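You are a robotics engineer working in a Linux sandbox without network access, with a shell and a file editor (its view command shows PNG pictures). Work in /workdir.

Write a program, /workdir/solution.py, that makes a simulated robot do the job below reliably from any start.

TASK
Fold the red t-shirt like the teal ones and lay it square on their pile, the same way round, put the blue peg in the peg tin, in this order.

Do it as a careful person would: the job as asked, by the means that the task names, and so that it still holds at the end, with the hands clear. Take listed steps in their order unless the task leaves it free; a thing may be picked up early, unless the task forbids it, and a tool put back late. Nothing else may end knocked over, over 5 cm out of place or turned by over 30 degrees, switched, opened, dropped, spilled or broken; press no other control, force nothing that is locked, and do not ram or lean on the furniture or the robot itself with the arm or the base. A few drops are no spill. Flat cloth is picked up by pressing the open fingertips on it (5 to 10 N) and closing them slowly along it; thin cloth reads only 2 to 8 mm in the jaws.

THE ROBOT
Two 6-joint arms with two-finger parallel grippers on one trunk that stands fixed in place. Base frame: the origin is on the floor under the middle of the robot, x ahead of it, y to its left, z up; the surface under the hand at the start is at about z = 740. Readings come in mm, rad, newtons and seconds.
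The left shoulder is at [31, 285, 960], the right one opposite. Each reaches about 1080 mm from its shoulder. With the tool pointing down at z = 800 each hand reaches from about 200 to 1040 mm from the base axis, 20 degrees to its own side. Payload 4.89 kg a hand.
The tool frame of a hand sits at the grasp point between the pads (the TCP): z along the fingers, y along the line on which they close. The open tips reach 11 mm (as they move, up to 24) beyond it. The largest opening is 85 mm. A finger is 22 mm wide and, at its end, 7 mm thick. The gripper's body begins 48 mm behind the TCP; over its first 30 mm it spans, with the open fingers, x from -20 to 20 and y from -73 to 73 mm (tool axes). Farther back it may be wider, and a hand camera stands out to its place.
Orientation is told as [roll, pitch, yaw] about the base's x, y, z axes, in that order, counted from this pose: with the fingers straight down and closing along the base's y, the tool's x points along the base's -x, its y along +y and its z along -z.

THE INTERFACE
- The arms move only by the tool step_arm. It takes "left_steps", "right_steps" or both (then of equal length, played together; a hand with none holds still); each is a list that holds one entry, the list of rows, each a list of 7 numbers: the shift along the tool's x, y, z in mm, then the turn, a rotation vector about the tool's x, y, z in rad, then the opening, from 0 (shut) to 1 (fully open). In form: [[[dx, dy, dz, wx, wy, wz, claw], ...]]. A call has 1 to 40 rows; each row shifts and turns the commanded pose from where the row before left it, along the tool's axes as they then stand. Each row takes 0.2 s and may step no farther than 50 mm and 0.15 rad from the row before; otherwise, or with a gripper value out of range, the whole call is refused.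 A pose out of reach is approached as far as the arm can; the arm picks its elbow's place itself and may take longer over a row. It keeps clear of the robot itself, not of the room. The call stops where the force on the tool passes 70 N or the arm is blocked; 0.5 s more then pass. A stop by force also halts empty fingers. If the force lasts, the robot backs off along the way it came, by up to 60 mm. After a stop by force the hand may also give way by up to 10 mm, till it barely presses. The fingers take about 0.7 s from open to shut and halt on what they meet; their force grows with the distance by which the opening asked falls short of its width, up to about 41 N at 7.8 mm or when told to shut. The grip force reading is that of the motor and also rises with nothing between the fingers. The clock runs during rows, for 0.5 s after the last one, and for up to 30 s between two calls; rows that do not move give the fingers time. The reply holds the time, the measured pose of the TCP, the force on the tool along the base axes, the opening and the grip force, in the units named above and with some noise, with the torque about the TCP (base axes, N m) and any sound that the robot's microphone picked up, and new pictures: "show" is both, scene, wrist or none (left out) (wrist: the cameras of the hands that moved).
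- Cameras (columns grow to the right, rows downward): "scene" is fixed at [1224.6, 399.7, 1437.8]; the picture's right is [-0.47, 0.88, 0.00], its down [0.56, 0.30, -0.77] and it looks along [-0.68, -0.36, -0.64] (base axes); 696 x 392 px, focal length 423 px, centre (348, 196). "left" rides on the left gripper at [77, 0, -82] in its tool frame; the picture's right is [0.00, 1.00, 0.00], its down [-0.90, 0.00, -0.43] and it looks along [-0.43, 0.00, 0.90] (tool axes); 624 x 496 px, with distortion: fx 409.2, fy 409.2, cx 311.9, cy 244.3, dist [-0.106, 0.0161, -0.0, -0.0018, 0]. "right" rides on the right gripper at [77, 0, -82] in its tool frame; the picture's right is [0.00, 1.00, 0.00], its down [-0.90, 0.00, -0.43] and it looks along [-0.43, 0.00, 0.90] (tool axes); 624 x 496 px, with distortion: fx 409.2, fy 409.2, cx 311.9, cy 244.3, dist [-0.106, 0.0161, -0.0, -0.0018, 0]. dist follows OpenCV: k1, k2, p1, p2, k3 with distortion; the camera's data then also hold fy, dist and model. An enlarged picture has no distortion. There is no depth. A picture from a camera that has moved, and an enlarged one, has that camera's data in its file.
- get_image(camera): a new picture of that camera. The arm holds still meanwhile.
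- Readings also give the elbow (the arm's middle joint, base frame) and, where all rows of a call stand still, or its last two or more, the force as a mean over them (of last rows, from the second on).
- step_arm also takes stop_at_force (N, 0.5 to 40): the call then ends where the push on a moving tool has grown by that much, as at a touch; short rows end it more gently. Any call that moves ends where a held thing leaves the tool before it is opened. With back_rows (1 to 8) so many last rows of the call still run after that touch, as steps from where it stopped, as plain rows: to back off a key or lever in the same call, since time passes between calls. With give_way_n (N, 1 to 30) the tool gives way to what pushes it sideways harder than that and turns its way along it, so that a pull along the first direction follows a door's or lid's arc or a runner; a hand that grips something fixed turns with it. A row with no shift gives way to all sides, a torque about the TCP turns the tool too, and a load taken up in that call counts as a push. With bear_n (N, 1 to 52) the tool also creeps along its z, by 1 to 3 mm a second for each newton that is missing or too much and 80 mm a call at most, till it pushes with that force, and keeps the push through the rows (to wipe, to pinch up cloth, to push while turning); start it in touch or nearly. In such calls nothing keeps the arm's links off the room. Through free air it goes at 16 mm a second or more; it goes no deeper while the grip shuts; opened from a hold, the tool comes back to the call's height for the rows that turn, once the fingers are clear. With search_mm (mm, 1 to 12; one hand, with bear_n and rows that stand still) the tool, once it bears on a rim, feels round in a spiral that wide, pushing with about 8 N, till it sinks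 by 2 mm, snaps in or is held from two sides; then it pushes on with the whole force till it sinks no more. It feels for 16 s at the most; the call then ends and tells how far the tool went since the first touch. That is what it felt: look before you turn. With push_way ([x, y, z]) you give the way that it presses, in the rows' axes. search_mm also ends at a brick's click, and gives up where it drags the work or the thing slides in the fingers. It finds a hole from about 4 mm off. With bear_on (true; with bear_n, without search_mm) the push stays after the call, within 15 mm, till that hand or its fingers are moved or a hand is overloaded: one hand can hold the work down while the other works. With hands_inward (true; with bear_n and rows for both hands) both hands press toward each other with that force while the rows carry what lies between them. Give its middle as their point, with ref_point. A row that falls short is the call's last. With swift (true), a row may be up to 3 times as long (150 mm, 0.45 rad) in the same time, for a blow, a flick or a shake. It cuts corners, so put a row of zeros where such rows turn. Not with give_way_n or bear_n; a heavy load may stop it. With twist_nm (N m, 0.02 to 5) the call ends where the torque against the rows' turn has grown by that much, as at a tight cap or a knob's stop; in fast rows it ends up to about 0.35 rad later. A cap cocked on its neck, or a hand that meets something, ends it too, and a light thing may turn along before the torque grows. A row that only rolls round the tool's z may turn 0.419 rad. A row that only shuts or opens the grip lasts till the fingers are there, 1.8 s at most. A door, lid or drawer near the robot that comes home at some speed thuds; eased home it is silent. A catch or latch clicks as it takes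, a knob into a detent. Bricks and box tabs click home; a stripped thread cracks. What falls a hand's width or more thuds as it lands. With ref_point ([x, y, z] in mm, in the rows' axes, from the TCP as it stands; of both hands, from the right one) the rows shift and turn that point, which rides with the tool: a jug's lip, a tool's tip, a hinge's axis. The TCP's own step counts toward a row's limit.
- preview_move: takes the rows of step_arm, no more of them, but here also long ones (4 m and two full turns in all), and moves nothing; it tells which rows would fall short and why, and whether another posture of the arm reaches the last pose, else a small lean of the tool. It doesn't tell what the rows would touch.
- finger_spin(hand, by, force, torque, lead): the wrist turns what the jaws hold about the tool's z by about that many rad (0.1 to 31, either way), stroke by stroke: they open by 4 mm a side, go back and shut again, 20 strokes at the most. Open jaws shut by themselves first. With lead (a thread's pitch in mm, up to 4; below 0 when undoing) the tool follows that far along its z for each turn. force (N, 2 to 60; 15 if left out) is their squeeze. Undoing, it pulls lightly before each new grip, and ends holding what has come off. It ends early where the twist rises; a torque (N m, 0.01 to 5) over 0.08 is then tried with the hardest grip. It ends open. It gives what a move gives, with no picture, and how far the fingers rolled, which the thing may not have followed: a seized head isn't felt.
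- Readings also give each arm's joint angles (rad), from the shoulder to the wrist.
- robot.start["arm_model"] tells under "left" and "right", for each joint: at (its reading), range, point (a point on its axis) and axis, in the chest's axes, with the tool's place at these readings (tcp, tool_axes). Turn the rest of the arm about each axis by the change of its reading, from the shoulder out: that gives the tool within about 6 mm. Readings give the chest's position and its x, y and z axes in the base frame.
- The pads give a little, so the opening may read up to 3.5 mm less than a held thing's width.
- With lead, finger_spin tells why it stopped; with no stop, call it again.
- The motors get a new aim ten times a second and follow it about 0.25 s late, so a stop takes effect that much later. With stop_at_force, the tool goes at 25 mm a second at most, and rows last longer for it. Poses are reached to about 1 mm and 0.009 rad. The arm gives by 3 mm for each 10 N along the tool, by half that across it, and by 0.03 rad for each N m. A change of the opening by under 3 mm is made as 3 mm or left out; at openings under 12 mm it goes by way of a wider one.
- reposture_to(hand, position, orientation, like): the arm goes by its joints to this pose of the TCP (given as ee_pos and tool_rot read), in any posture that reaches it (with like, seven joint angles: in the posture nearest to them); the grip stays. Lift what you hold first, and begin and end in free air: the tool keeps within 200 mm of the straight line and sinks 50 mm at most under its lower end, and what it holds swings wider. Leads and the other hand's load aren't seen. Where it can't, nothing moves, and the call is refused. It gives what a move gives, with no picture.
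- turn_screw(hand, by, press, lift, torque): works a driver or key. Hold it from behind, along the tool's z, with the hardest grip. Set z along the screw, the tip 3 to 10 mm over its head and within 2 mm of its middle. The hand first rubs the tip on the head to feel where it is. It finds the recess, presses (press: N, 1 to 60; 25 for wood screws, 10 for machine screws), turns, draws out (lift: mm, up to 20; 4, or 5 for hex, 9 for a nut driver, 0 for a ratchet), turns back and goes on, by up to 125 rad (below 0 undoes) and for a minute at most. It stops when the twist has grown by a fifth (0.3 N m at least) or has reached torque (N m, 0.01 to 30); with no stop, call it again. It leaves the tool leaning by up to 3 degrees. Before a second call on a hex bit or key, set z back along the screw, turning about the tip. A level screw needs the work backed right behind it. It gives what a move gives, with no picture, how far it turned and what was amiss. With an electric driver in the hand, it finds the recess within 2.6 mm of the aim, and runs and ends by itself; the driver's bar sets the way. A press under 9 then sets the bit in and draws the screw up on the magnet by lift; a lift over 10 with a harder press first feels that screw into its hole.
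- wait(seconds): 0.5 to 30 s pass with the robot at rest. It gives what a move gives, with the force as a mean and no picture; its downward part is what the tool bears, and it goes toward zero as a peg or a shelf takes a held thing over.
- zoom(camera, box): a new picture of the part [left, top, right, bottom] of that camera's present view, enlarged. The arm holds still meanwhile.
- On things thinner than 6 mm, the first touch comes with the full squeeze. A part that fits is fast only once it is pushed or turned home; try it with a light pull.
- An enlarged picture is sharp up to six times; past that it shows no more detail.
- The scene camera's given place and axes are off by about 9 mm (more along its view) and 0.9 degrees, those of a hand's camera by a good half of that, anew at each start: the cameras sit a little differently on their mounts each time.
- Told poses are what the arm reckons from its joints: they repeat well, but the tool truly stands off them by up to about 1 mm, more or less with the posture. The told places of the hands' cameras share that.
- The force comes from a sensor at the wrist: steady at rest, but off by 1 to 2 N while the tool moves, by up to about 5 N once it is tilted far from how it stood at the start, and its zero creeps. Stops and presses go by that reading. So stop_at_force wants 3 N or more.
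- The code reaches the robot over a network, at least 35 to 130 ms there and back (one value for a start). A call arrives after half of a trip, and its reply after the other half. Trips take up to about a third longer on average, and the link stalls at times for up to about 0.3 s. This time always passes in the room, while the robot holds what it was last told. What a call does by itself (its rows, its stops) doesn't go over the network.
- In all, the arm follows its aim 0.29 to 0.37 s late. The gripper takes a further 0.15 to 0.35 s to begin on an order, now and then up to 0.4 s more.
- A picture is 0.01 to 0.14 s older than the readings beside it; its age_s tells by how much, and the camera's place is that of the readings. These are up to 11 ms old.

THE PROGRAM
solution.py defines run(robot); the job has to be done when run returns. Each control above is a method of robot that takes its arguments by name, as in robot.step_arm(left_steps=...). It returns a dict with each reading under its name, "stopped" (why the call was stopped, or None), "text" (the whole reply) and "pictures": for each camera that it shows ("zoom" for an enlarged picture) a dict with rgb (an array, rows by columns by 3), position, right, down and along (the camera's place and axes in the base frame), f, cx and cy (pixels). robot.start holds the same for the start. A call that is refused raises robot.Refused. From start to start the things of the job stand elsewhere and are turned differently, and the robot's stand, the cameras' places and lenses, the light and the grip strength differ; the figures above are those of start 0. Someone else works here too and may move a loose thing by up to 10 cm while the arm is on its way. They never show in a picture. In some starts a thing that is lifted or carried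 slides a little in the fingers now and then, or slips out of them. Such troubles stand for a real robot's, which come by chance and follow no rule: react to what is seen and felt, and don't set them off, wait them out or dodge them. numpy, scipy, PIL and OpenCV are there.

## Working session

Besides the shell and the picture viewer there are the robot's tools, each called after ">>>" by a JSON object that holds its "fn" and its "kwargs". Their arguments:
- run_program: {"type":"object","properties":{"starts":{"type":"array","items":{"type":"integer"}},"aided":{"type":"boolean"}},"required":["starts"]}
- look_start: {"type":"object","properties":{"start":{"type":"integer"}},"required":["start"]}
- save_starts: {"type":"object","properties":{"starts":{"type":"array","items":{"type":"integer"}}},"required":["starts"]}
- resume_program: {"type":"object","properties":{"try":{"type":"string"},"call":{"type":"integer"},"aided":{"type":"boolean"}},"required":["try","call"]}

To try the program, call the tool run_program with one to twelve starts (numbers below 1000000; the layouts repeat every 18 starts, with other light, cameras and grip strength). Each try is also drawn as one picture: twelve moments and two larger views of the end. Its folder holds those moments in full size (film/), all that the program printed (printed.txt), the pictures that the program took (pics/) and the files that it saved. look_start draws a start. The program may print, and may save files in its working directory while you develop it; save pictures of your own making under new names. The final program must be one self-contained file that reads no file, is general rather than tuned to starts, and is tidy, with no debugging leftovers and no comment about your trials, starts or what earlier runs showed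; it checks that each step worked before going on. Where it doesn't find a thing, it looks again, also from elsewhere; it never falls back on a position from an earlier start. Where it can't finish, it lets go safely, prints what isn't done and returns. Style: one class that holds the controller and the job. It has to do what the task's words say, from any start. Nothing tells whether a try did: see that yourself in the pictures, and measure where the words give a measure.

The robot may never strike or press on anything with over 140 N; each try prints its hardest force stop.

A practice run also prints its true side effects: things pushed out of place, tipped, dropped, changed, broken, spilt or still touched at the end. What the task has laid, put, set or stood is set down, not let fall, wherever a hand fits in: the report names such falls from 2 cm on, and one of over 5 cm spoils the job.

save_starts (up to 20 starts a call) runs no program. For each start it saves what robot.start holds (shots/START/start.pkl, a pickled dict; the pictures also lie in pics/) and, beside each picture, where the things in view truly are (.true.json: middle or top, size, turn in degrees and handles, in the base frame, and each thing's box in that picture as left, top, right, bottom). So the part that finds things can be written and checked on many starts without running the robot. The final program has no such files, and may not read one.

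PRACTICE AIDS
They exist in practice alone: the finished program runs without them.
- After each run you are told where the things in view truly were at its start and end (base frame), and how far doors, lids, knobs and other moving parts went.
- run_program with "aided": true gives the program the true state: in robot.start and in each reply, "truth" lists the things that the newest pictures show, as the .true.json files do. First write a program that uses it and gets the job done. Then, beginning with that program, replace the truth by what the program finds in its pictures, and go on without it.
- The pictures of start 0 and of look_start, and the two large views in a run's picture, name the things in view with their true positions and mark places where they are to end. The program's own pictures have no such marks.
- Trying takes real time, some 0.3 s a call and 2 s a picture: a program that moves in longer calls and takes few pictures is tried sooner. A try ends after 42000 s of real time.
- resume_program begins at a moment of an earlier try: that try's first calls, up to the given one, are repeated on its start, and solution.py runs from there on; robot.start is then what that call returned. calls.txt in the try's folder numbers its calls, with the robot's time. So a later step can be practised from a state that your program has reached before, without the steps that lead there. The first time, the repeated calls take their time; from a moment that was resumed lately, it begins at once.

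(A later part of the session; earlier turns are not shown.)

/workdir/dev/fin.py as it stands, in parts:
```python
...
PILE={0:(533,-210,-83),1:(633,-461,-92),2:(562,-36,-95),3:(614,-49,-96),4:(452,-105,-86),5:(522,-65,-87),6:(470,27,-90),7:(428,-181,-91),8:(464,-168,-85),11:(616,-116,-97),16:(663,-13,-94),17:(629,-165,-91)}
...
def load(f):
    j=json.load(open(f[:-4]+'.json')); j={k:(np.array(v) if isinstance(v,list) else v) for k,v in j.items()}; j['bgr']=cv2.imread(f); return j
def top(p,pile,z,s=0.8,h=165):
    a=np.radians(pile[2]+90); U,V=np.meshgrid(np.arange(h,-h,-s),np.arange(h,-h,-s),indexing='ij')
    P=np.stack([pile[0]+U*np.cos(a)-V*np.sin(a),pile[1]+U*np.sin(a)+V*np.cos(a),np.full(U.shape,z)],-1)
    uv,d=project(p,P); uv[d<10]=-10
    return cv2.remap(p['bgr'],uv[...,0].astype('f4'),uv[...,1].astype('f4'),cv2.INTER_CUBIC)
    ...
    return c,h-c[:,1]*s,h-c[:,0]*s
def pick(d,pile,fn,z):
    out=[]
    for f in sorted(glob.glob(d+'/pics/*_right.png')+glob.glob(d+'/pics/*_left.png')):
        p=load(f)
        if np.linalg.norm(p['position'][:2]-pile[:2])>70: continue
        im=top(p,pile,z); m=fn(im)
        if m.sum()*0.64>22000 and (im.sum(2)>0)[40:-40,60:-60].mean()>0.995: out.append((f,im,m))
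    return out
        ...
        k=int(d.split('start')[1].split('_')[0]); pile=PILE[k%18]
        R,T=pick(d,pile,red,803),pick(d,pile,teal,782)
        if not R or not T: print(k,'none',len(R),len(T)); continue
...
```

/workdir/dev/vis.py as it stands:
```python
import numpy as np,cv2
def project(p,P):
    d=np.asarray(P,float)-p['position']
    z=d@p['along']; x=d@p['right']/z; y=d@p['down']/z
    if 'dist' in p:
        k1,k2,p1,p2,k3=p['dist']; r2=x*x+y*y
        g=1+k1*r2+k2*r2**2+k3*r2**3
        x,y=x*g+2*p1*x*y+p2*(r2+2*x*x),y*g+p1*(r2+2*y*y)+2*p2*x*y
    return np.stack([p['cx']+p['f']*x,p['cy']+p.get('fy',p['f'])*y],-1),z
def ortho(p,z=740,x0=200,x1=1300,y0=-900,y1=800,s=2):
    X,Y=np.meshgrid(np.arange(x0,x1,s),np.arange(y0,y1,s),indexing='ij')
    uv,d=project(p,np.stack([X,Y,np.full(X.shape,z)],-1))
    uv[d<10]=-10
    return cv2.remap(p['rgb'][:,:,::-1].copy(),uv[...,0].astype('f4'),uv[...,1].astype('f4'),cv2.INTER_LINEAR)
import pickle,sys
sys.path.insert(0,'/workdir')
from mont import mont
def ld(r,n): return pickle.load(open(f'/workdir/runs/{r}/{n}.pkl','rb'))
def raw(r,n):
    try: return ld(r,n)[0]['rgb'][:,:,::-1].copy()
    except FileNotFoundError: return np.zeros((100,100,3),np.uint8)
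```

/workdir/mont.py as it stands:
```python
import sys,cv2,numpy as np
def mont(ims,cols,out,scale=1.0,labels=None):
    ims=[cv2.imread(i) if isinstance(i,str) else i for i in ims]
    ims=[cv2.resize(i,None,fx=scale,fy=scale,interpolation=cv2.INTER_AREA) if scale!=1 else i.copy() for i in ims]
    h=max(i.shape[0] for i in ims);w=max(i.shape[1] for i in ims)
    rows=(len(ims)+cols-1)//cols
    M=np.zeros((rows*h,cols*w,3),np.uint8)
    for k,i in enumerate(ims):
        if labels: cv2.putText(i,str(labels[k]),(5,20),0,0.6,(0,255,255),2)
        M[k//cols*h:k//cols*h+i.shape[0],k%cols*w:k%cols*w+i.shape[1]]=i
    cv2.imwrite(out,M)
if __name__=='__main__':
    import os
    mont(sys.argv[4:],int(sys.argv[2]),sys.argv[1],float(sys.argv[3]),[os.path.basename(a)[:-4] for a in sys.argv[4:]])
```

>>> {"fn": "run_program", "kwargs": {"starts": [369,370,372,373,374,375,361,366,371,376,377,363], "aided": false}}

```text
start 369: the program ran to its end; ended at 209 s after 126 calls; force stops 0; side effects: none; picture: runs/019_start369/film.png
truly, at the start (base frame, mm): red t-shirt middle [776.0, 338.0, 778.0], its own corners (two of the hem, then the upper outer ends) [[755.0, 268.0, 741.0], [763.0, 342.0, 741.0], [881.0, 362.0, 741.0], [680.0, 316.0, 741.0]], the middle of its top edge [808.0, 412.0, 747.0], 19% lying open; blue peg middle [406.0, -308.0, 758.0], turned 151.0 degrees; linen tin top [571.0, -403.0, 754.0], turned 179.0 degrees; folded teal t-shirt middle [522.0, -155.0, 781.0], turned -92.0 degrees; folded teal t-shirt middle [520.0, -166.0, 760.0], turned -95.0 degrees; linen board middle [517.0, -225.0, 745.0], turned -93.0 degrees; peg tin middle [571.0, -403.0, 764.0], turned 179.0 degrees
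truly, at the end (base frame, mm): red t-shirt middle [512.0, -151.0, 804.0], its own corners (two of the hem, then the upper outer ends) [[611.0, -114.0, 801.0], [618.0, -188.0, 803.0], [546.0, -112.0, 801.0], [543.0, -200.0, 809.0]], the middle of its top edge [622.0, -152.0, 800.0], 27% lying open; blue peg middle [570.0, -401.0, 762.0], turned -2.0 degrees; linen tin top [571.0, -403.0, 754.0], turned 179.0 degrees; peg tin middle [571.0, -403.0, 764.0], turned 179.0 degrees; linen board middle [517.0, -225.0, 745.0], turned -93.0 degrees; folded teal t-shirt middle [522.0, -155.0, 781.0], turned -92.0 degrees; folded teal t-shirt middle [520.0, -166.0, 760.0], turned -95.0 degrees

start 370: the program ran to its end; ended at 195 s after 124 calls; force stops 0; side effects: none; picture: runs/019_start370/film.png
truly, at the start (base frame, mm): red t-shirt middle [779.0, 367.0, 778.0], its own corners (two of the hem, then the upper outer ends) [[787.0, 295.0, 741.0], [766.0, 366.0, 741.0], [868.0, 429.0, 741.0], [700.0, 311.0, 741.0]], the middle of its top edge [782.0, 448.0, 747.0], 18% lying open; blue peg middle [460.0, -380.0, 748.0], turned 177.0 degrees; linen tin top [608.0, -333.0, 754.0], turned -98.0 degrees; folded teal t-shirt middle [557.0, -132.0, 781.0], turned -97.0 degrees; folded teal t-shirt middle [554.0, -146.0, 760.0], turned -99.0 degrees; linen board middle [546.0, -201.0, 745.0], turned -98.0 degrees; peg tin middle [608.0, -333.0, 764.0], turned -98.0 degrees
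truly, at the end (base frame, mm): red t-shirt middle [540.0, -126.0, 805.0], its own corners (two of the hem, then the upper outer ends) [[644.0, -80.0, 797.0], [648.0, -155.0, 800.0], [572.0, -84.0, 805.0], [565.0, -174.0, 805.0]], the middle of its top edge [646.0, -132.0, 800.0], 26% lying open; blue peg middle [607.0, -334.0, 762.0], turned -99.0 degrees; linen tin top [608.0, -333.0, 754.0], turned -98.0 degrees; peg tin middle [608.0, -333.0, 764.0], turned -98.0 degrees; linen board middle [546.0, -201.0, 745.0], turned -98.0 degrees; folded teal t-shirt middle [557.0, -132.0, 781.0], turned -97.0 degrees; folded teal t-shirt middle [554.0, -146.0, 760.0], turned -99.0 degrees

start 372: the program ran to its end; ended at 218 s after 139 calls; force stops 0; side effects: none; picture: runs/019_start372/film.png
truly, at the start (base frame, mm): red t-shirt middle [752.0, 435.0, 778.0], its own corners (two of the hem, then the upper outer ends) [[765.0, 362.0, 741.0], [739.0, 432.0, 741.0], [836.0, 503.0, 741.0], [677.0, 372.0, 741.0]], the middle of its top edge [748.0, 514.0, 747.0], 19% lying open; blue peg middle [378.0, -349.0, 758.0], turned 104.0 degrees; linen tin top [534.0, -312.0, 754.0], turned -94.0 degrees; folded teal t-shirt middle [468.0, -115.0, 781.0], turned -92.0 degrees; folded teal t-shirt middle [466.0, -126.0, 760.0], turned -95.0 degrees; linen board middle [462.0, -185.0, 745.0], turned -94.0 degrees; peg tin middle [534.0, -312.0, 764.0], turned -94.0 degrees
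truly, at the end (base frame, mm): red t-shirt middle [461.0, -116.0, 805.0], its own corners (two of the hem, then the upper outer ends) [[562.0, -57.0, 802.0], [567.0, -154.0, 803.0], [498.0, -79.0, 799.0], [483.0, -151.0, 805.0]], the middle of its top edge [569.0, -124.0, 795.0], 28% lying open; blue peg middle [533.0, -310.0, 762.0], turned 86.0 degrees; linen tin top [534.0, -312.0, 754.0], turned -94.0 degrees; peg tin middle [534.0, -312.0, 764.0], turned -94.0 degrees; linen board middle [462.0, -185.0, 745.0], turned -94.0 degrees; folded teal t-shirt middle [468.0, -115.0, 781.0], turned -92.0 degrees; folded teal t-shirt middle [466.0, -126.0, 760.0], turned -95.0 degrees
Looking at the shirt again: the fingers get no cloth.

start 373: the program ran to its end; ended at 201 s after 126 calls; force stops 0; side effects: none; picture: runs/019_start373/film.png
truly, at the start (base frame, mm): red t-shirt middle [757.0, 315.0, 778.0], its own corners (two of the hem, then the upper outer ends) [[786.0, 247.0, 741.0], [745.0, 309.0, 741.0], [823.0, 400.0, 741.0], [698.0, 237.0, 741.0]], the middle of its top edge [735.0, 392.0, 747.0], 19% lying open; blue peg middle [424.0, -362.0, 758.0], turned -18.0 degrees; linen tin top [555.0, -368.0, 754.0], turned -84.0 degrees; folded teal t-shirt middle [455.0, -186.0, 781.0], turned -82.0 degrees; folded teal t-shirt middle [457.0, -189.0, 760.0], turned -85.0 degrees; linen board middle [462.0, -255.0, 745.0], turned -84.0 degrees; peg tin middle [555.0, -368.0, 764.0], turned -84.0 degrees
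truly, at the end (base frame, mm): red t-shirt middle [451.0, -186.0, 804.0], its own corners (two of the hem, then the upper outer ends) [[531.0, -119.0, 799.0], [554.0, -214.0, 801.0], [479.0, -147.0, 799.0], [494.0, -233.0, 807.0]], the middle of its top edge [564.0, -175.0, 793.0], 29% lying open; blue peg middle [555.0, -368.0, 762.0], turned -84.0 degrees; linen tin top [555.0, -368.0, 754.0], turned -84.0 degrees; peg tin middle [555.0, -368.0, 764.0], turned -84.0 degrees; linen board middle [462.0, -255.0, 745.0], turned -84.0 degrees; folded teal t-shirt middle [455.0, -186.0, 781.0], turned -82.0 degrees; folded teal t-shirt middle [457.0, -189.0, 760.0], turned -85.0 degrees

start 374: the program ran to its end; ended at 196 s after 128 calls; force stops 0; side effects: none; picture: runs/019_start374/film.png
truly, at the start (base frame, mm): red t-shirt middle [766.0, 305.0, 778.0], its own corners (two of the hem, then the upper outer ends) [[739.0, 237.0, 741.0], [753.0, 310.0, 741.0], [873.0, 320.0, 741.0], [669.0, 291.0, 741.0]], the middle of its top edge [804.0, 376.0, 747.0], 19% lying open; blue peg middle [458.0, -348.0, 758.0], turned 86.0 degrees; linen tin top [611.0, -380.0, 754.0], turned -94.0 degrees; folded teal t-shirt middle [546.0, -183.0, 781.0], turned -93.0 degrees; folded teal t-shirt middle [544.0, -194.0, 760.0], turned -95.0 degrees; linen board middle [540.0, -253.0, 745.0], turned -94.0 degrees; peg tin middle [611.0, -380.0, 764.0], turned -94.0 degrees
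truly, at the end (base frame, mm): red t-shirt middle [534.0, -180.0, 804.0], its own corners (two of the hem, then the upper outer ends) [[634.0, -148.0, 803.0], [626.0, -205.0, 807.0], [555.0, -137.0, 800.0], [557.0, -242.0, 806.0]], the middle of its top edge [643.0, -175.0, 796.0], 27% lying open; blue peg middle [610.0, -381.0, 762.0], turned 85.0 degrees; linen tin top [611.0, -380.0, 754.0], turned -94.0 degrees; peg tin middle [611.0, -380.0, 764.0], turned -94.0 degrees; linen board middle [540.0, -253.0, 745.0], turned -94.0 degrees; folded teal t-shirt middle [546.0, -183.0, 781.0], turned -93.0 degrees; folded teal t-shirt middle [544.0, -194.0, 760.0], turned -95.0 degrees

start 375: the program ran to its end; ended at 213 s after 126 calls; force stops 0; side effects: none; picture: runs/019_start375/film.png
truly, at the start (base frame, mm): red t-shirt middle [813.0, 454.0, 778.0], its own corners (two of the hem, then the upper outer ends) [[833.0, 383.0, 741.0], [801.0, 450.0, 741.0], [891.0, 529.0, 741.0], [744.0, 384.0, 741.0]], the middle of its top edge [802.0, 533.0, 747.0], 19% lying open; blue peg middle [394.0, -206.0, 758.0], turned -125.0 degrees; linen tin top [533.0, -228.0, 754.0], turned 126.0 degrees; folded teal t-shirt middle [557.0, -16.0, 781.0], turned -104.0 degrees; folded teal t-shirt middle [553.0, -25.0, 760.0], turned -107.0 degrees; linen board middle [537.0, -83.0, 745.0], turned -106.0 degrees; peg tin middle [533.0, -228.0, 764.0], turned 126.0 degrees
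truly, at the end (base frame, mm): red t-shirt middle [553.0, -21.0, 805.0], its own corners (two of the hem, then the upper outer ends) [[646.0, -36.0, 802.0], [631.0, -83.0, 807.0], [591.0, 24.0, 802.0], [594.0, -76.0, 810.0]], the middle of its top edge [657.0, -57.0, 796.0], 26% lying open; blue peg middle [533.0, -230.0, 762.0], turned -53.0 degrees; linen tin top [533.0, -228.0, 754.0], turned 126.0 degrees; peg tin middle [533.0, -228.0, 764.0], turned 126.0 degrees; linen board middle [537.0, -83.0, 745.0], turned -106.0 degrees; folded teal t-shirt middle [557.0, -16.0, 781.0], turned -104.0 degrees; folded teal t-shirt middle [553.0, -25.0, 760.0], turned -107.0 degrees

start 361: the program ran to its end; ended at 236 s after 133 calls; force stops 0; side effects: none; picture: runs/019_start361/film.png
truly, at the start (base frame, mm): red t-shirt middle [843.0, 63.0, 778.0], its own corners (two of the hem, then the upper outer ends) [[847.0, -10.0, 741.0], [830.0, 62.0, 741.0], [936.0, 119.0, 741.0], [761.0, 11.0, 741.0]], the middle of its top edge [850.0, 142.0, 747.0], 19% lying open; blue peg middle [524.0, -719.0, 748.0], turned -11.0 degrees; linen tin top [646.0, -687.0, 754.0], turned 40.0 degrees; folded teal t-shirt middle [633.0, -461.0, 781.0], turned -92.0 degrees; folded teal t-shirt middle [631.0, -472.0, 760.0], turned -95.0 degrees; linen board middle [627.0, -531.0, 745.0], turned -94.0 degrees
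truly, at the end (base frame, mm): red t-shirt middle [618.0, -462.0, 805.0], its own corners (two of the hem, then the upper outer ends) [[714.0, -475.0, 801.0], [723.0, -500.0, 796.0], [645.0, -416.0, 800.0], [644.0, -508.0, 811.0]], the middle of its top edge [722.0, -479.0, 800.0], 24% lying open; blue peg middle [646.0, -687.0, 762.0], turned 41.0 degrees; linen tin top [646.0, -687.0, 754.0], turned 40.0 degrees; peg tin middle [646.0, -687.0, 764.0], turned 40.0 degrees; linen board middle [627.0, -531.0, 745.0], turned -94.0 degrees; folded teal t-shirt middle [633.0, -461.0, 781.0], turned -92.0 degrees; folded teal t-shirt middle [631.0, -472.0, 760.0], turned -95.0 degrees

start 366: the program ran to its end; ended at 200 s after 126 calls; force stops 0; side effects: none; picture: runs/019_start366/film.png
truly, at the start (base frame, mm): red t-shirt middle [651.0, 518.0, 778.0], its own corners (two of the hem, then the upper outer ends) [[669.0, 447.0, 741.0], [638.0, 514.0, 741.0], [731.0, 591.0, 741.0], [580.0, 450.0, 741.0]], the middle of its top edge [642.0, 597.0, 747.0], 18% lying open; blue peg middle [451.0, -310.0, 748.0], turned 177.0 degrees; linen tin top [543.0, -167.0, 754.0], turned -92.0 degrees; folded teal t-shirt middle [470.0, 27.0, 781.0], turned -90.0 degrees; folded teal t-shirt middle [468.0, 18.0, 760.0], turned -93.0 degrees; linen board middle [467.0, -42.0, 745.0], turned -92.0 degrees; peg tin middle [543.0, -167.0, 764.0], turned -92.0 degrees
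truly, at the end (base frame, mm): red t-shirt middle [457.0, 27.0, 804.0], its own corners (two of the hem, then the upper outer ends) [[553.0, 58.0, 800.0], [566.0, -2.0, 798.0], [496.0, 71.0, 803.0], [483.0, -28.0, 809.0]], the middle of its top edge [563.0, 35.0, 799.0], 26% lying open; blue peg middle [543.0, -166.0, 762.0], turned 89.0 degrees; linen tin top [543.0, -167.0, 754.0], turned -92.0 degrees; peg tin middle [543.0, -167.0, 764.0], turned -92.0 degrees; linen board middle [467.0, -42.0, 745.0], turned -92.0 degrees; folded teal t-shirt middle [470.0, 27.0, 781.0], turned -90.0 degrees; folded teal t-shirt middle [468.0, 18.0, 760.0], turned -93.0 degrees

start 371: the program ran to its end; ended at 212 s after 124 calls; force stops 0; side effects: none; picture: runs/019_start371/film.png
truly, at the start (base frame, mm): red t-shirt middle [906.0, 404.0, 778.0], its own corners (two of the hem, then the upper outer ends) [[908.0, 331.0, 741.0], [892.0, 404.0, 741.0], [998.0, 460.0, 741.0], [823.0, 353.0, 741.0]], the middle of its top edge [913.0, 484.0, 747.0], 19% lying open; blue peg middle [517.0, -337.0, 758.0], turned 76.0 degrees; linen tin top [622.0, -386.0, 752.0], turned 23.0 degrees; folded teal t-shirt middle [616.0, -116.0, 781.0], turned -97.0 degrees; folded teal t-shirt middle [614.0, -130.0, 760.0], turned -100.0 degrees; linen board middle [605.0, -185.0, 745.0], turned -99.0 degrees; peg tin middle [622.0, -387.0, 762.0], turned 23.0 degrees
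truly, at the end (base frame, mm): red t-shirt middle [609.0, -110.0, 805.0], its own corners (two of the hem, then the upper outer ends) [[700.0, -105.0, 806.0], [703.0, -148.0, 805.0], [642.0, -71.0, 806.0], [626.0, -147.0, 810.0]], the middle of its top edge [714.0, -115.0, 797.0], 27% lying open; blue peg middle [622.0, -387.0, 760.0], turned 25.0 degrees; linen tin top [622.0, -386.0, 752.0], turned 23.0 degrees; peg tin middle [622.0, -388.0, 762.0], turned 23.0 degrees; linen board middle [605.0, -185.0, 745.0], turned -99.0 degrees; folded teal t-shirt middle [616.0, -116.0, 781.0], turned -97.0 degrees; folded teal t-shirt middle [614.0, -130.0, 760.0], turned -100.0 degrees

start 376: the program ran to its end; ended at 202 s after 126 calls; force stops 0; side effects: none; picture: runs/019_start376/film.png
truly, at the start (base frame, mm): red t-shirt middle [873.0, 469.0, 778.0], its own corners (two of the hem, then the upper outer ends) [[887.0, 398.0, 741.0], [860.0, 467.0, 741.0], [956.0, 539.0, 741.0], [799.0, 406.0, 741.0]], the middle of its top edge [868.0, 549.0, 747.0], 19% lying open; blue peg middle [525.0, -181.0, 758.0], turned 150.0 degrees; linen tin top [704.0, -253.0, 754.0], turned 63.0 degrees; folded teal t-shirt middle [663.0, -13.0, 781.0], turned -94.0 degrees; folded teal t-shirt middle [661.0, -25.0, 760.0], turned -97.0 degrees; linen board middle [655.0, -82.0, 745.0], turned -95.0 degrees; peg tin middle [704.0, -253.0, 764.0], turned 63.0 degrees
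truly, at the end (base frame, mm): red t-shirt middle [654.0, -12.0, 804.0], its own corners (two of the hem, then the upper outer ends) [[752.0, 5.0, 802.0], [756.0, -64.0, 804.0], [693.0, 44.0, 803.0], [675.0, -54.0, 810.0]], the middle of its top edge [761.0, -21.0, 804.0], 27% lying open; blue peg middle [708.0, -250.0, 762.0], turned 63.0 degrees; linen tin top [704.0, -253.0, 754.0], turned 63.0 degrees; peg tin middle [704.0, -253.0, 764.0], turned 63.0 degrees; linen board middle [655.0, -82.0, 745.0], turned -95.0 degrees; folded teal t-shirt middle [662.0, -13.0, 781.0], turned -94.0 degrees; folded teal t-shirt middle [661.0, -25.0, 760.0], turned -97.0 degrees

start 377: the program ran to its end; ended at 208 s after 128 calls; force stops 0; side effects: none; picture: runs/019_start377/film.png
truly, at the start (base frame, mm): red t-shirt middle [876.0, 334.0, 778.0], its own corners (two of the hem, then the upper outer ends) [[902.0, 265.0, 741.0], [864.0, 329.0, 741.0], [946.0, 416.0, 741.0], [814.0, 258.0, 741.0]], the middle of its top edge [858.0, 411.0, 747.0], 19% lying open; blue peg middle [585.0, -441.0, 753.0], turned 56.0 degrees; linen tin top [692.0, -372.0, 754.0], turned -155.0 degrees; folded teal t-shirt middle [629.0, -165.0, 781.0], turned -91.0 degrees; folded teal t-shirt middle [627.0, -176.0, 760.0], turned -94.0 degrees; linen board middle [625.0, -235.0, 745.0], turned -93.0 degrees; peg tin middle [692.0, -372.0, 764.0], turned -155.0 degrees
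truly, at the end (base frame, mm): red t-shirt middle [617.0, -167.0, 805.0], its own corners (two of the hem, then the upper outer ends) [[721.0, -143.0, 804.0], [721.0, -206.0, 800.0], [651.0, -131.0, 800.0], [642.0, -208.0, 810.0]], the middle of its top edge [723.0, -162.0, 808.0], 26% lying open; blue peg middle [692.0, -369.0, 762.0], turned 25.0 degrees; linen tin top [692.0, -372.0, 754.0], turned -155.0 degrees; peg tin middle [692.0, -372.0, 764.0], turned -155.0 degrees; linen board middle [625.0, -235.0, 745.0], turned -93.0 degrees; folded teal t-shirt middle [629.0, -165.0, 781.0], turned -91.0 degrees; folded teal t-shirt middle [627.0, -176.0, 760.0], turned -94.0 degrees

start 363: the program ran to its end; ended at 201 s after 124 calls; force stops 0; side effects: none; picture: runs/019_start363/film.png
truly, at the start (base frame, mm): red t-shirt middle [844.0, 446.0, 778.0], its own corners (two of the hem, then the upper outer ends) [[822.0, 377.0, 741.0], [831.0, 450.0, 741.0], [950.0, 468.0, 741.0], [748.0, 426.0, 741.0]], the middle of its top edge [878.0, 519.0, 747.0], 19% lying open; blue peg middle [525.0, -219.0, 758.0], turned 145.0 degrees; linen tin top [667.0, -249.0, 754.0], turned -98.0 degrees; folded teal t-shirt middle [614.0, -49.0, 781.0], turned -96.0 degrees; folded teal t-shirt middle [612.0, -62.0, 760.0], turned -99.0 degrees; linen board middle [604.0, -118.0, 745.0], turned -98.0 degrees; peg tin middle [667.0, -249.0, 764.0], turned -98.0 degrees
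truly, at the end (base frame, mm): red t-shirt middle [608.0, -51.0, 804.0], its own corners (two of the hem, then the upper outer ends) [[709.0, -42.0, 799.0], [698.0, -95.0, 806.0], [656.0, -25.0, 802.0], [621.0, -108.0, 807.0]], the middle of its top edge [716.0, -56.0, 794.0], 26% lying open; blue peg middle [667.0, -246.0, 762.0], turned 83.0 degrees; linen tin top [667.0, -249.0, 754.0], turned -98.0 degrees; peg tin middle [667.0, -249.0, 764.0], turned -98.0 degrees; linen board middle [604.0, -118.0, 745.0], turned -98.0 degrees; folded teal t-shirt middle [614.0, -49.0, 781.0], turned -96.0 degrees; folded teal t-shirt middle [612.0, -62.0, 760.0], turned -99.0 degrees
```

```bash
cd /workdir; cmp solution.py solution_019.py && echo same; ls -d runs/019*; for d in runs/019*; do echo "== $d"; cat $d/printed.txt | head -5; done; python dev/fin.py 019
```

```text
same
runs/019_start361
runs/019_start363
runs/019_start366
runs/019_start369
runs/019_start370
runs/019_start371
runs/019_start372
runs/019_start373
runs/019_start374
runs/019_start375
runs/019_start376
runs/019_start377
== runs/019_start361
== runs/019_start363
== runs/019_start366
== runs/019_start369
== runs/019_start370
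== runs/019_start371
== runs/019_start372
Looking at the shirt again: the fingers get no cloth.
== runs/019_start373
== runs/019_start374
== runs/019_start375
== runs/019_start376
== runs/019_start377
361 209x178 teal 214x180 edges: near -2 far -7 right -2 left -4 median width 172 1 144_right.png
363 216x190 teal 214x180 edges: near -1 far +1 right -8 left +2 median width 180 1 131_right.png
366 none 1 0
369 229x199 teal 224x188 edges: near -1 far +4 right -2 left +9 median width 188 1 133_right.png
370 226x199 teal 222x188 edges: near -8 far -4 right -1 left +10 median width 186 1 131_right.png
371 220x198 teal 218x183 edges: near +2 far +4 right -1 left +14 median width 190 1 131_right.png
372 222x199 teal 220x186 edges: near +2 far +4 right -7 left +6 median width 194 1 147_right.png
373 222x202 teal 217x182 edges: near +8 far +14 right -12 left +8 median width 193 1 133_right.png
374 227x196 teal 223x188 edges: near -2 far +2 right -1 left +7 median width 183 1 135_right.png
375 218x189 teal 217x182 edges: near +4 far +5 right -9 left -2 median width 179 1 134_right.png
376 none 1 0
377 218x193 teal 218x183 edges: near -2 far -1 right -4 left +6 median width 179 1 135_right.png
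```

```bash
cd /workdir; python - <<'E'
import re
s=open('dev/fin.py').read()
s=s.replace("def pick(d,pile,fn,z):","def pick(d,pile,fn,z,near=70):").replace(">70: continue",">near: continue")
s=s.replace("R,T=pick(d,pile,red,803),pick(d,pile,teal,782)","R,T=pick(d,pile,red,803),pick(d,pile,teal,782) or pick(d,pile,teal,782,140)\n        R=R or pick(d,pile,red,803,140)")
open('dev/fin.py','w').write(s)
E
python dev/fin.py 019; ls runs/019_start366/pics | head -60
```

```text
361 209x178 teal 214x180 edges: near -2 far -7 right -2 left -4 median width 172 1 144_right.png
363 216x190 teal 214x180 edges: near -1 far +1 right -8 left +2 median width 180 1 131_right.png
366 none 1 0
369 229x199 teal 224x188 edges: near -1 far +4 right -2 left +9 median width 188 1 133_right.png
370 226x199 teal 222x188 edges: near -8 far -4 right -1 left +10 median width 186 1 131_right.png
371 220x198 teal 218x183 edges: near +2 far +4 right -1 left +14 median width 190 1 131_right.png
372 222x199 teal 220x186 edges: near +2 far +4 right -7 left +6 median width 194 1 147_right.png
373 222x202 teal 217x182 edges: near +8 far +14 right -12 left +8 median width 193 1 133_right.png
374 227x196 teal 223x188 edges: near -2 far +2 right -1 left +7 median width 183 1 135_right.png
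375 218x189 teal 217x182 edges: near +4 far +5 right -9 left -2 median width 179 1 134_right.png
376 none 1 0
377 218x193 teal 218x183 edges: near -2 far -1 right -4 left +6 median width 179 1 135_right.png
000_left.json
000_left.png
000_right.json
000_right.png
000_scene.json
000_scene.png
002_left.json
002_left.png
003_right.json
003_right.png
005_left.json
005_left.png
006_right.json
006_right.png
009_left.json
009_left.png
010_right.json
010_right.png
012_left.json
012_left.png
013_right.json
013_right.png
015_left.json
015_left.png
016_right.json
016_right.png
022_right.json
022_right.png
027_right.json
027_right.png
030_left.json
030_left.png
040_left.json
040_left.png
055_left.json
055_left.png
057_left.json
057_left.png
073_left.json
073_left.png
075_left.json
075_left.png
090_left.json
090_left.png
093_left.json
093_left.png
108_left.json
108_left.png
117_left.json
117_left.png
121_right.json
121_right.png
133_right.json
133_right.png
135_right.json
135_right.png
137_right.json
137_right.png
139_right.json
139_right.png
```

View /workdir/fin.png

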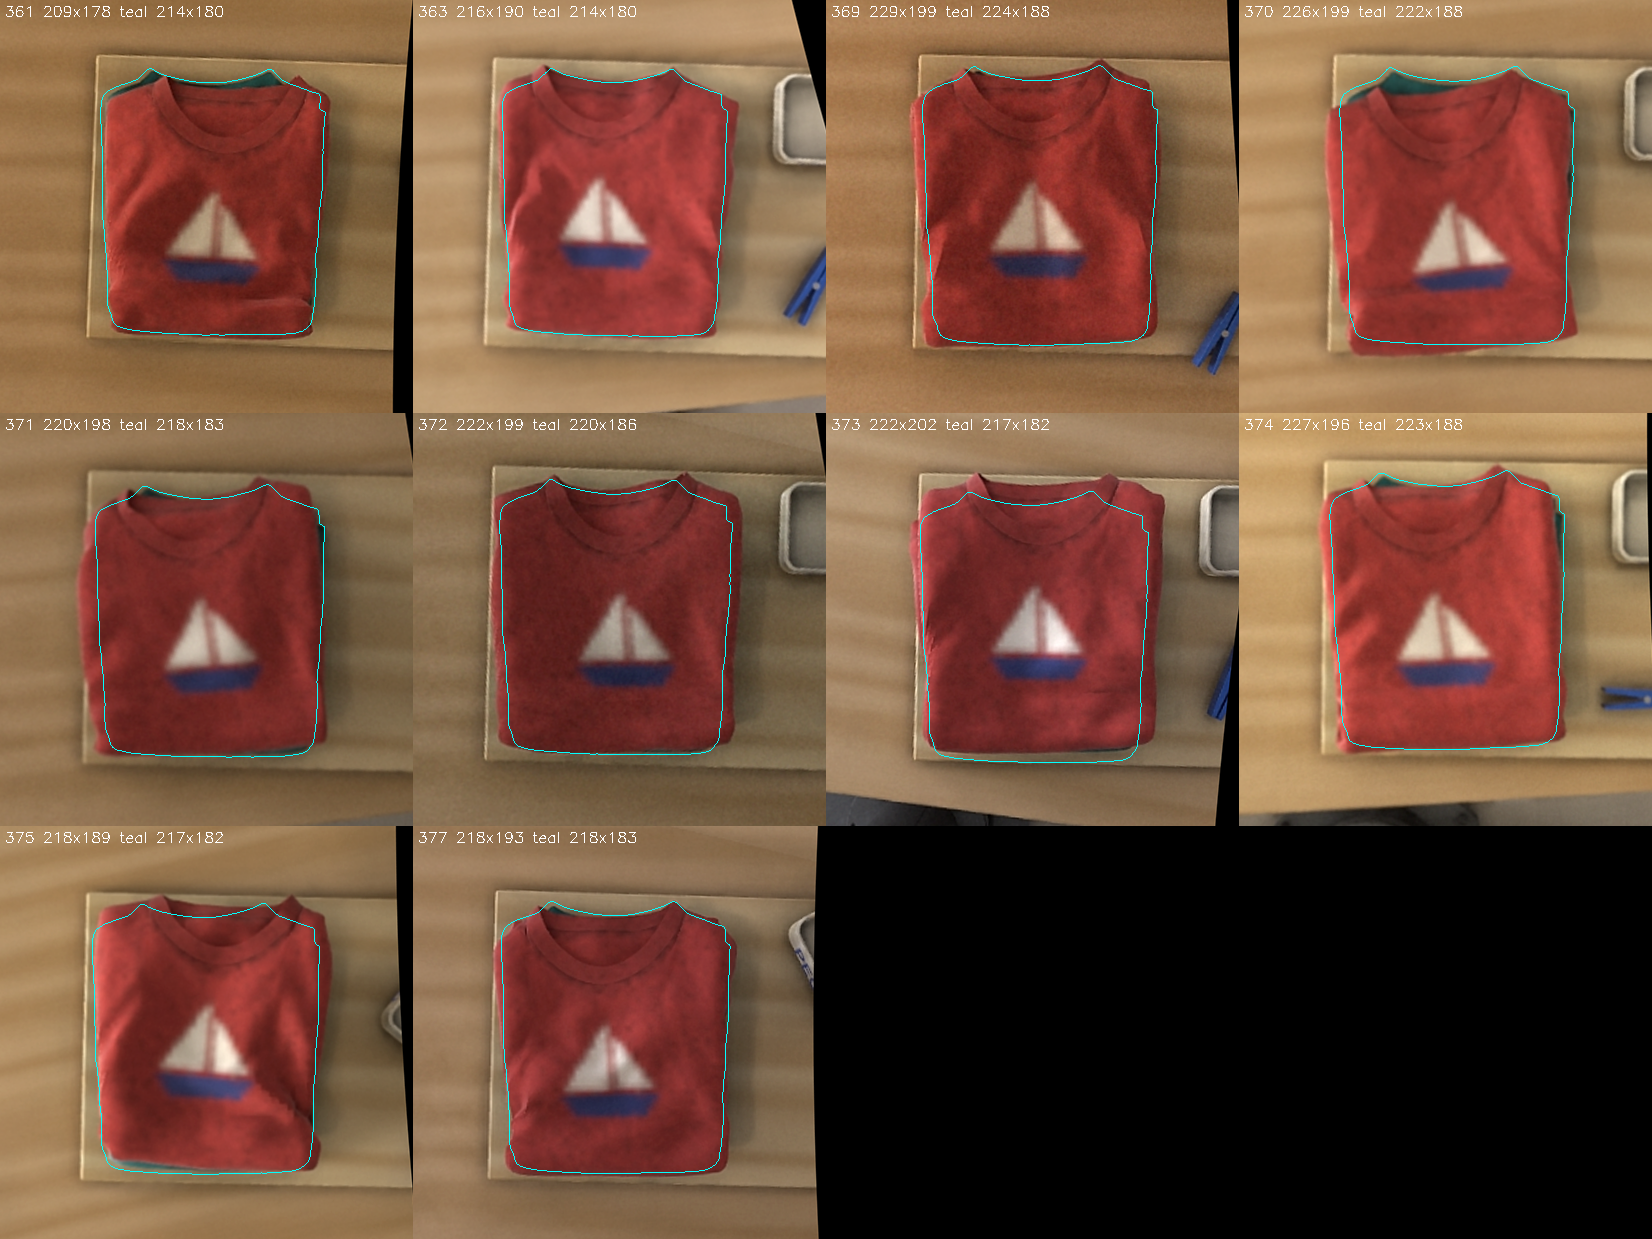

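```bash
cd /workdir; python - <<'E'
import sys,glob,numpy as np,cv2,os
sys.path.insert(0,'dev')
import fin
tiles=[]
for k in (366,376):
    d=f'runs/019_start{k}'; pile=fin.PILE[k%18]
    for n,fn,z in (('022',fin.teal,782),('027',fin.teal,782)):
        f=f'{d}/pics/{n}_right.png'
        if not os.path.exists(f): print('no',f); continue
        p=fin.load(f); im=fin.top(p,pile,z); m=fn(im)
        print(k,n,np.round(p['position']),m.sum()*.64,(im.sum(2)>0)[40:-40,60:-60].mean())
        tiles.append(im)
    f,im,m=fin.pick(d,pile,fin.red,803)[-1]; tiles.append(im)
cv2.imwrite('v/chk.png',np.vstack([np.hstack(tiles[:3]),np.hstack(tiles[3:6])]))
E
sed -n 40,75p runs/019_start372/calls.txt | cut -c1-220
```

```text
366 022 [ 470.   27. 1114.] 35415.04 0.9917699269235105
366 027 [ 471.   29. 1116.] 35425.92 0.9819922311389888
376 022 [ 656.  -11. 1121.] 37715.840000000004 0.9828429111705562
376 027 [ 662.  -16. 1122.] 37825.92 0.984984984984985
40 55.7 s step_arm
41 60.3 s step_arm
42 62.0 s step_arm
43 63.6 s step_arm
44 65.3 s step_arm
45 65.3 s get_image
46 67.1 s step_arm
47 67.2 s get_image
48 69.4 s step_arm
49 70.8 s step_arm
50 72.3 s step_arm
51 73.5 s step_arm
52 75.2 s step_arm
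53 77.5 s step_arm
54 79.6 s step_arm
55 83.2 s step_arm
56 84.9 s step_arm
57 86.8 s step_arm
58 89.4 s step_arm
59 89.5 s get_image
60 91.0 s step_arm
61 91.1 s get_image
62 93.7 s step_arm
63 95.0 s step_arm
64 96.6 s step_arm
65 98.4 s step_arm
66 100.0 s step_arm
67 101.3 s step_arm
68 102.8 s step_arm
69 104.6 s step_arm
70 105.9 s step_arm
71 108.0 s step_arm
72 108.1 s get_image
73 109.7 s step_arm
74 109.8 s get_image
75 112.0 s step_arm
```

View /workdir/v/chk.png

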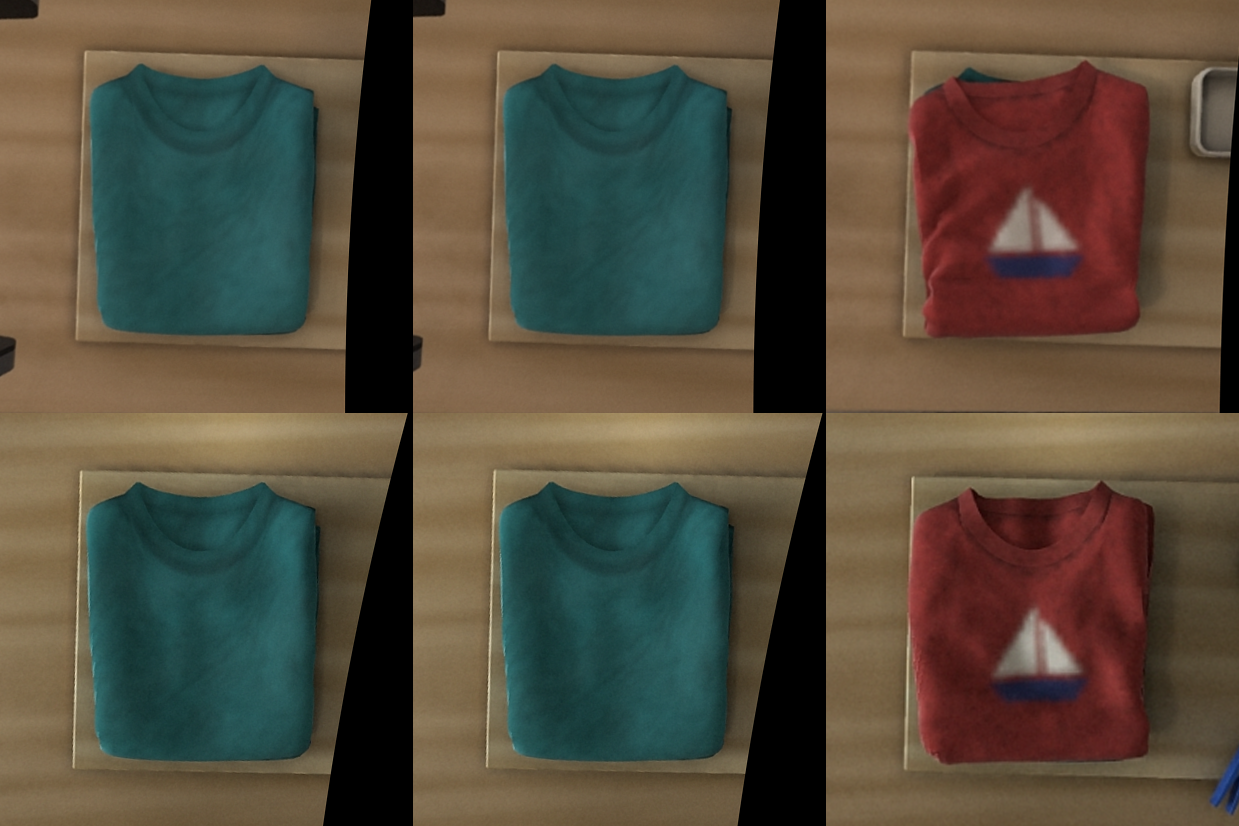

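View /workdir/runs/019_start372/film.png

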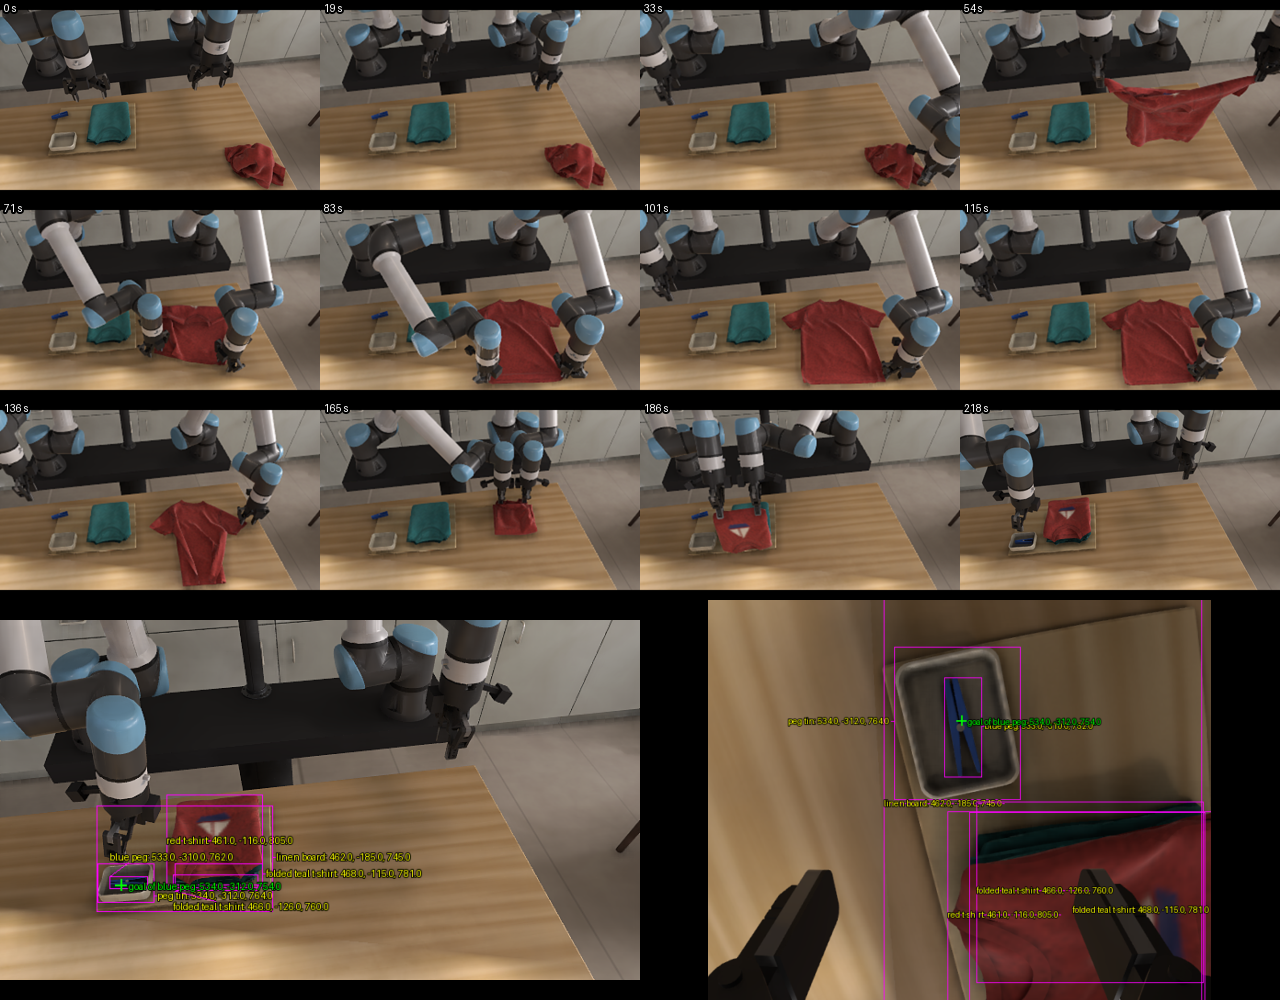

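```bash
cd /workdir; sed -i 's/mean()>0.995/mean()>0.975/' dev/fin.py; python dev/fin.py 019; ls runs/019_start372/pics | grep png | tr '\n' ' '; python - <<'E'
import sys,glob,numpy as np,cv2
sys.path.insert(0,'dev')
import fin
from vis import project
def top(p,c,h,s,z=743):
    X,Y=np.meshgrid(np.arange(c[0]+h,c[0]-h,-s),np.arange(c[1]+h,c[1]-h,-s),indexing='ij')
    uv,d=project(p,np.stack([X,Y,np.full(X.shape,z)],-1)); uv[d<10]=-10
    return cv2.remap(p['bgr'],uv[...,0].astype('f4'),uv[...,1].astype('f4'),cv2.INTER_CUBIC)
fs=[f for f in sorted(glob.glob('runs/019_start372/pics/*_left.png')) if 50<int(f.split('/')[-1][:3])<110]
tiles=[]
for f in fs[:8]:
    im=top(fin.load(f),(600,330),330,1.6); cv2.putText(im,f.split('/')[-1],(4,16),0,.5,(255,255,255),1); tiles.append(im)
while len(tiles)%4: tiles.append(tiles[0]*0)
cv2.imwrite('v/chk.png',np.vstack([np.hstack(tiles[i:i+4]) for i in range(0,len(tiles),4)]))
E
```

```text
361 209x178 teal 213x179 edges: near -3 far -7 right -3 left -4 median width 172 1 144_right.png
363 216x190 teal 213x179 edges: near -2 far +2 right -9 left +2 median width 180 1 131_right.png
366 219x191 teal 214x180 edges: near -2 far +3 right -5 left +6 median width 180 1 133_right.png
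369 229x199 teal 224x188 edges: near -1 far +4 right -2 left +9 median width 188 1 133_right.png
370 226x199 teal 222x188 edges: near -8 far -4 right -1 left +10 median width 186 1 131_right.png
371 220x198 teal 218x183 edges: near +2 far +4 right -1 left +14 median width 190 1 131_right.png
372 222x199 teal 220x186 edges: near +2 far +4 right -7 left +6 median width 194 1 147_right.png
373 222x202 teal 217x182 edges: near +3 far +9 right -10 left +11 median width 193 1 133_right.png
374 227x196 teal 223x188 edges: near -2 far +2 right -1 left +7 median width 183 1 135_right.png
375 218x189 teal 216x182 edges: near +3 far +5 right -9 left -2 median width 179 1 134_right.png
376 222x194 teal 222x186 edges: near -2 far -1 right -6 left +3 median width 187 1 133_right.png
377 218x193 teal 218x183 edges: near -2 far -1 right -4 left +6 median width 179 1 135_right.png
000_left.png 000_right.png 000_scene.png 002_left.png 003_right.png 005_left.png 006_right.png 009_left.png 010_right.png 012_left.png 013_right.png 015_left.png 016_right.png 023_right.png 028_right.png 030_left.png 040_left.png 055_left.png 057_left.png 073_left.png 075_left.png 089_left.png 091_left.png 106_left.png 108_left.png 123_left.png 132_left.png 136_right.png 147_right.png 150_right.png 152_right.png 154_right.png 161_right.png 166_right.png 167_right.png 
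```

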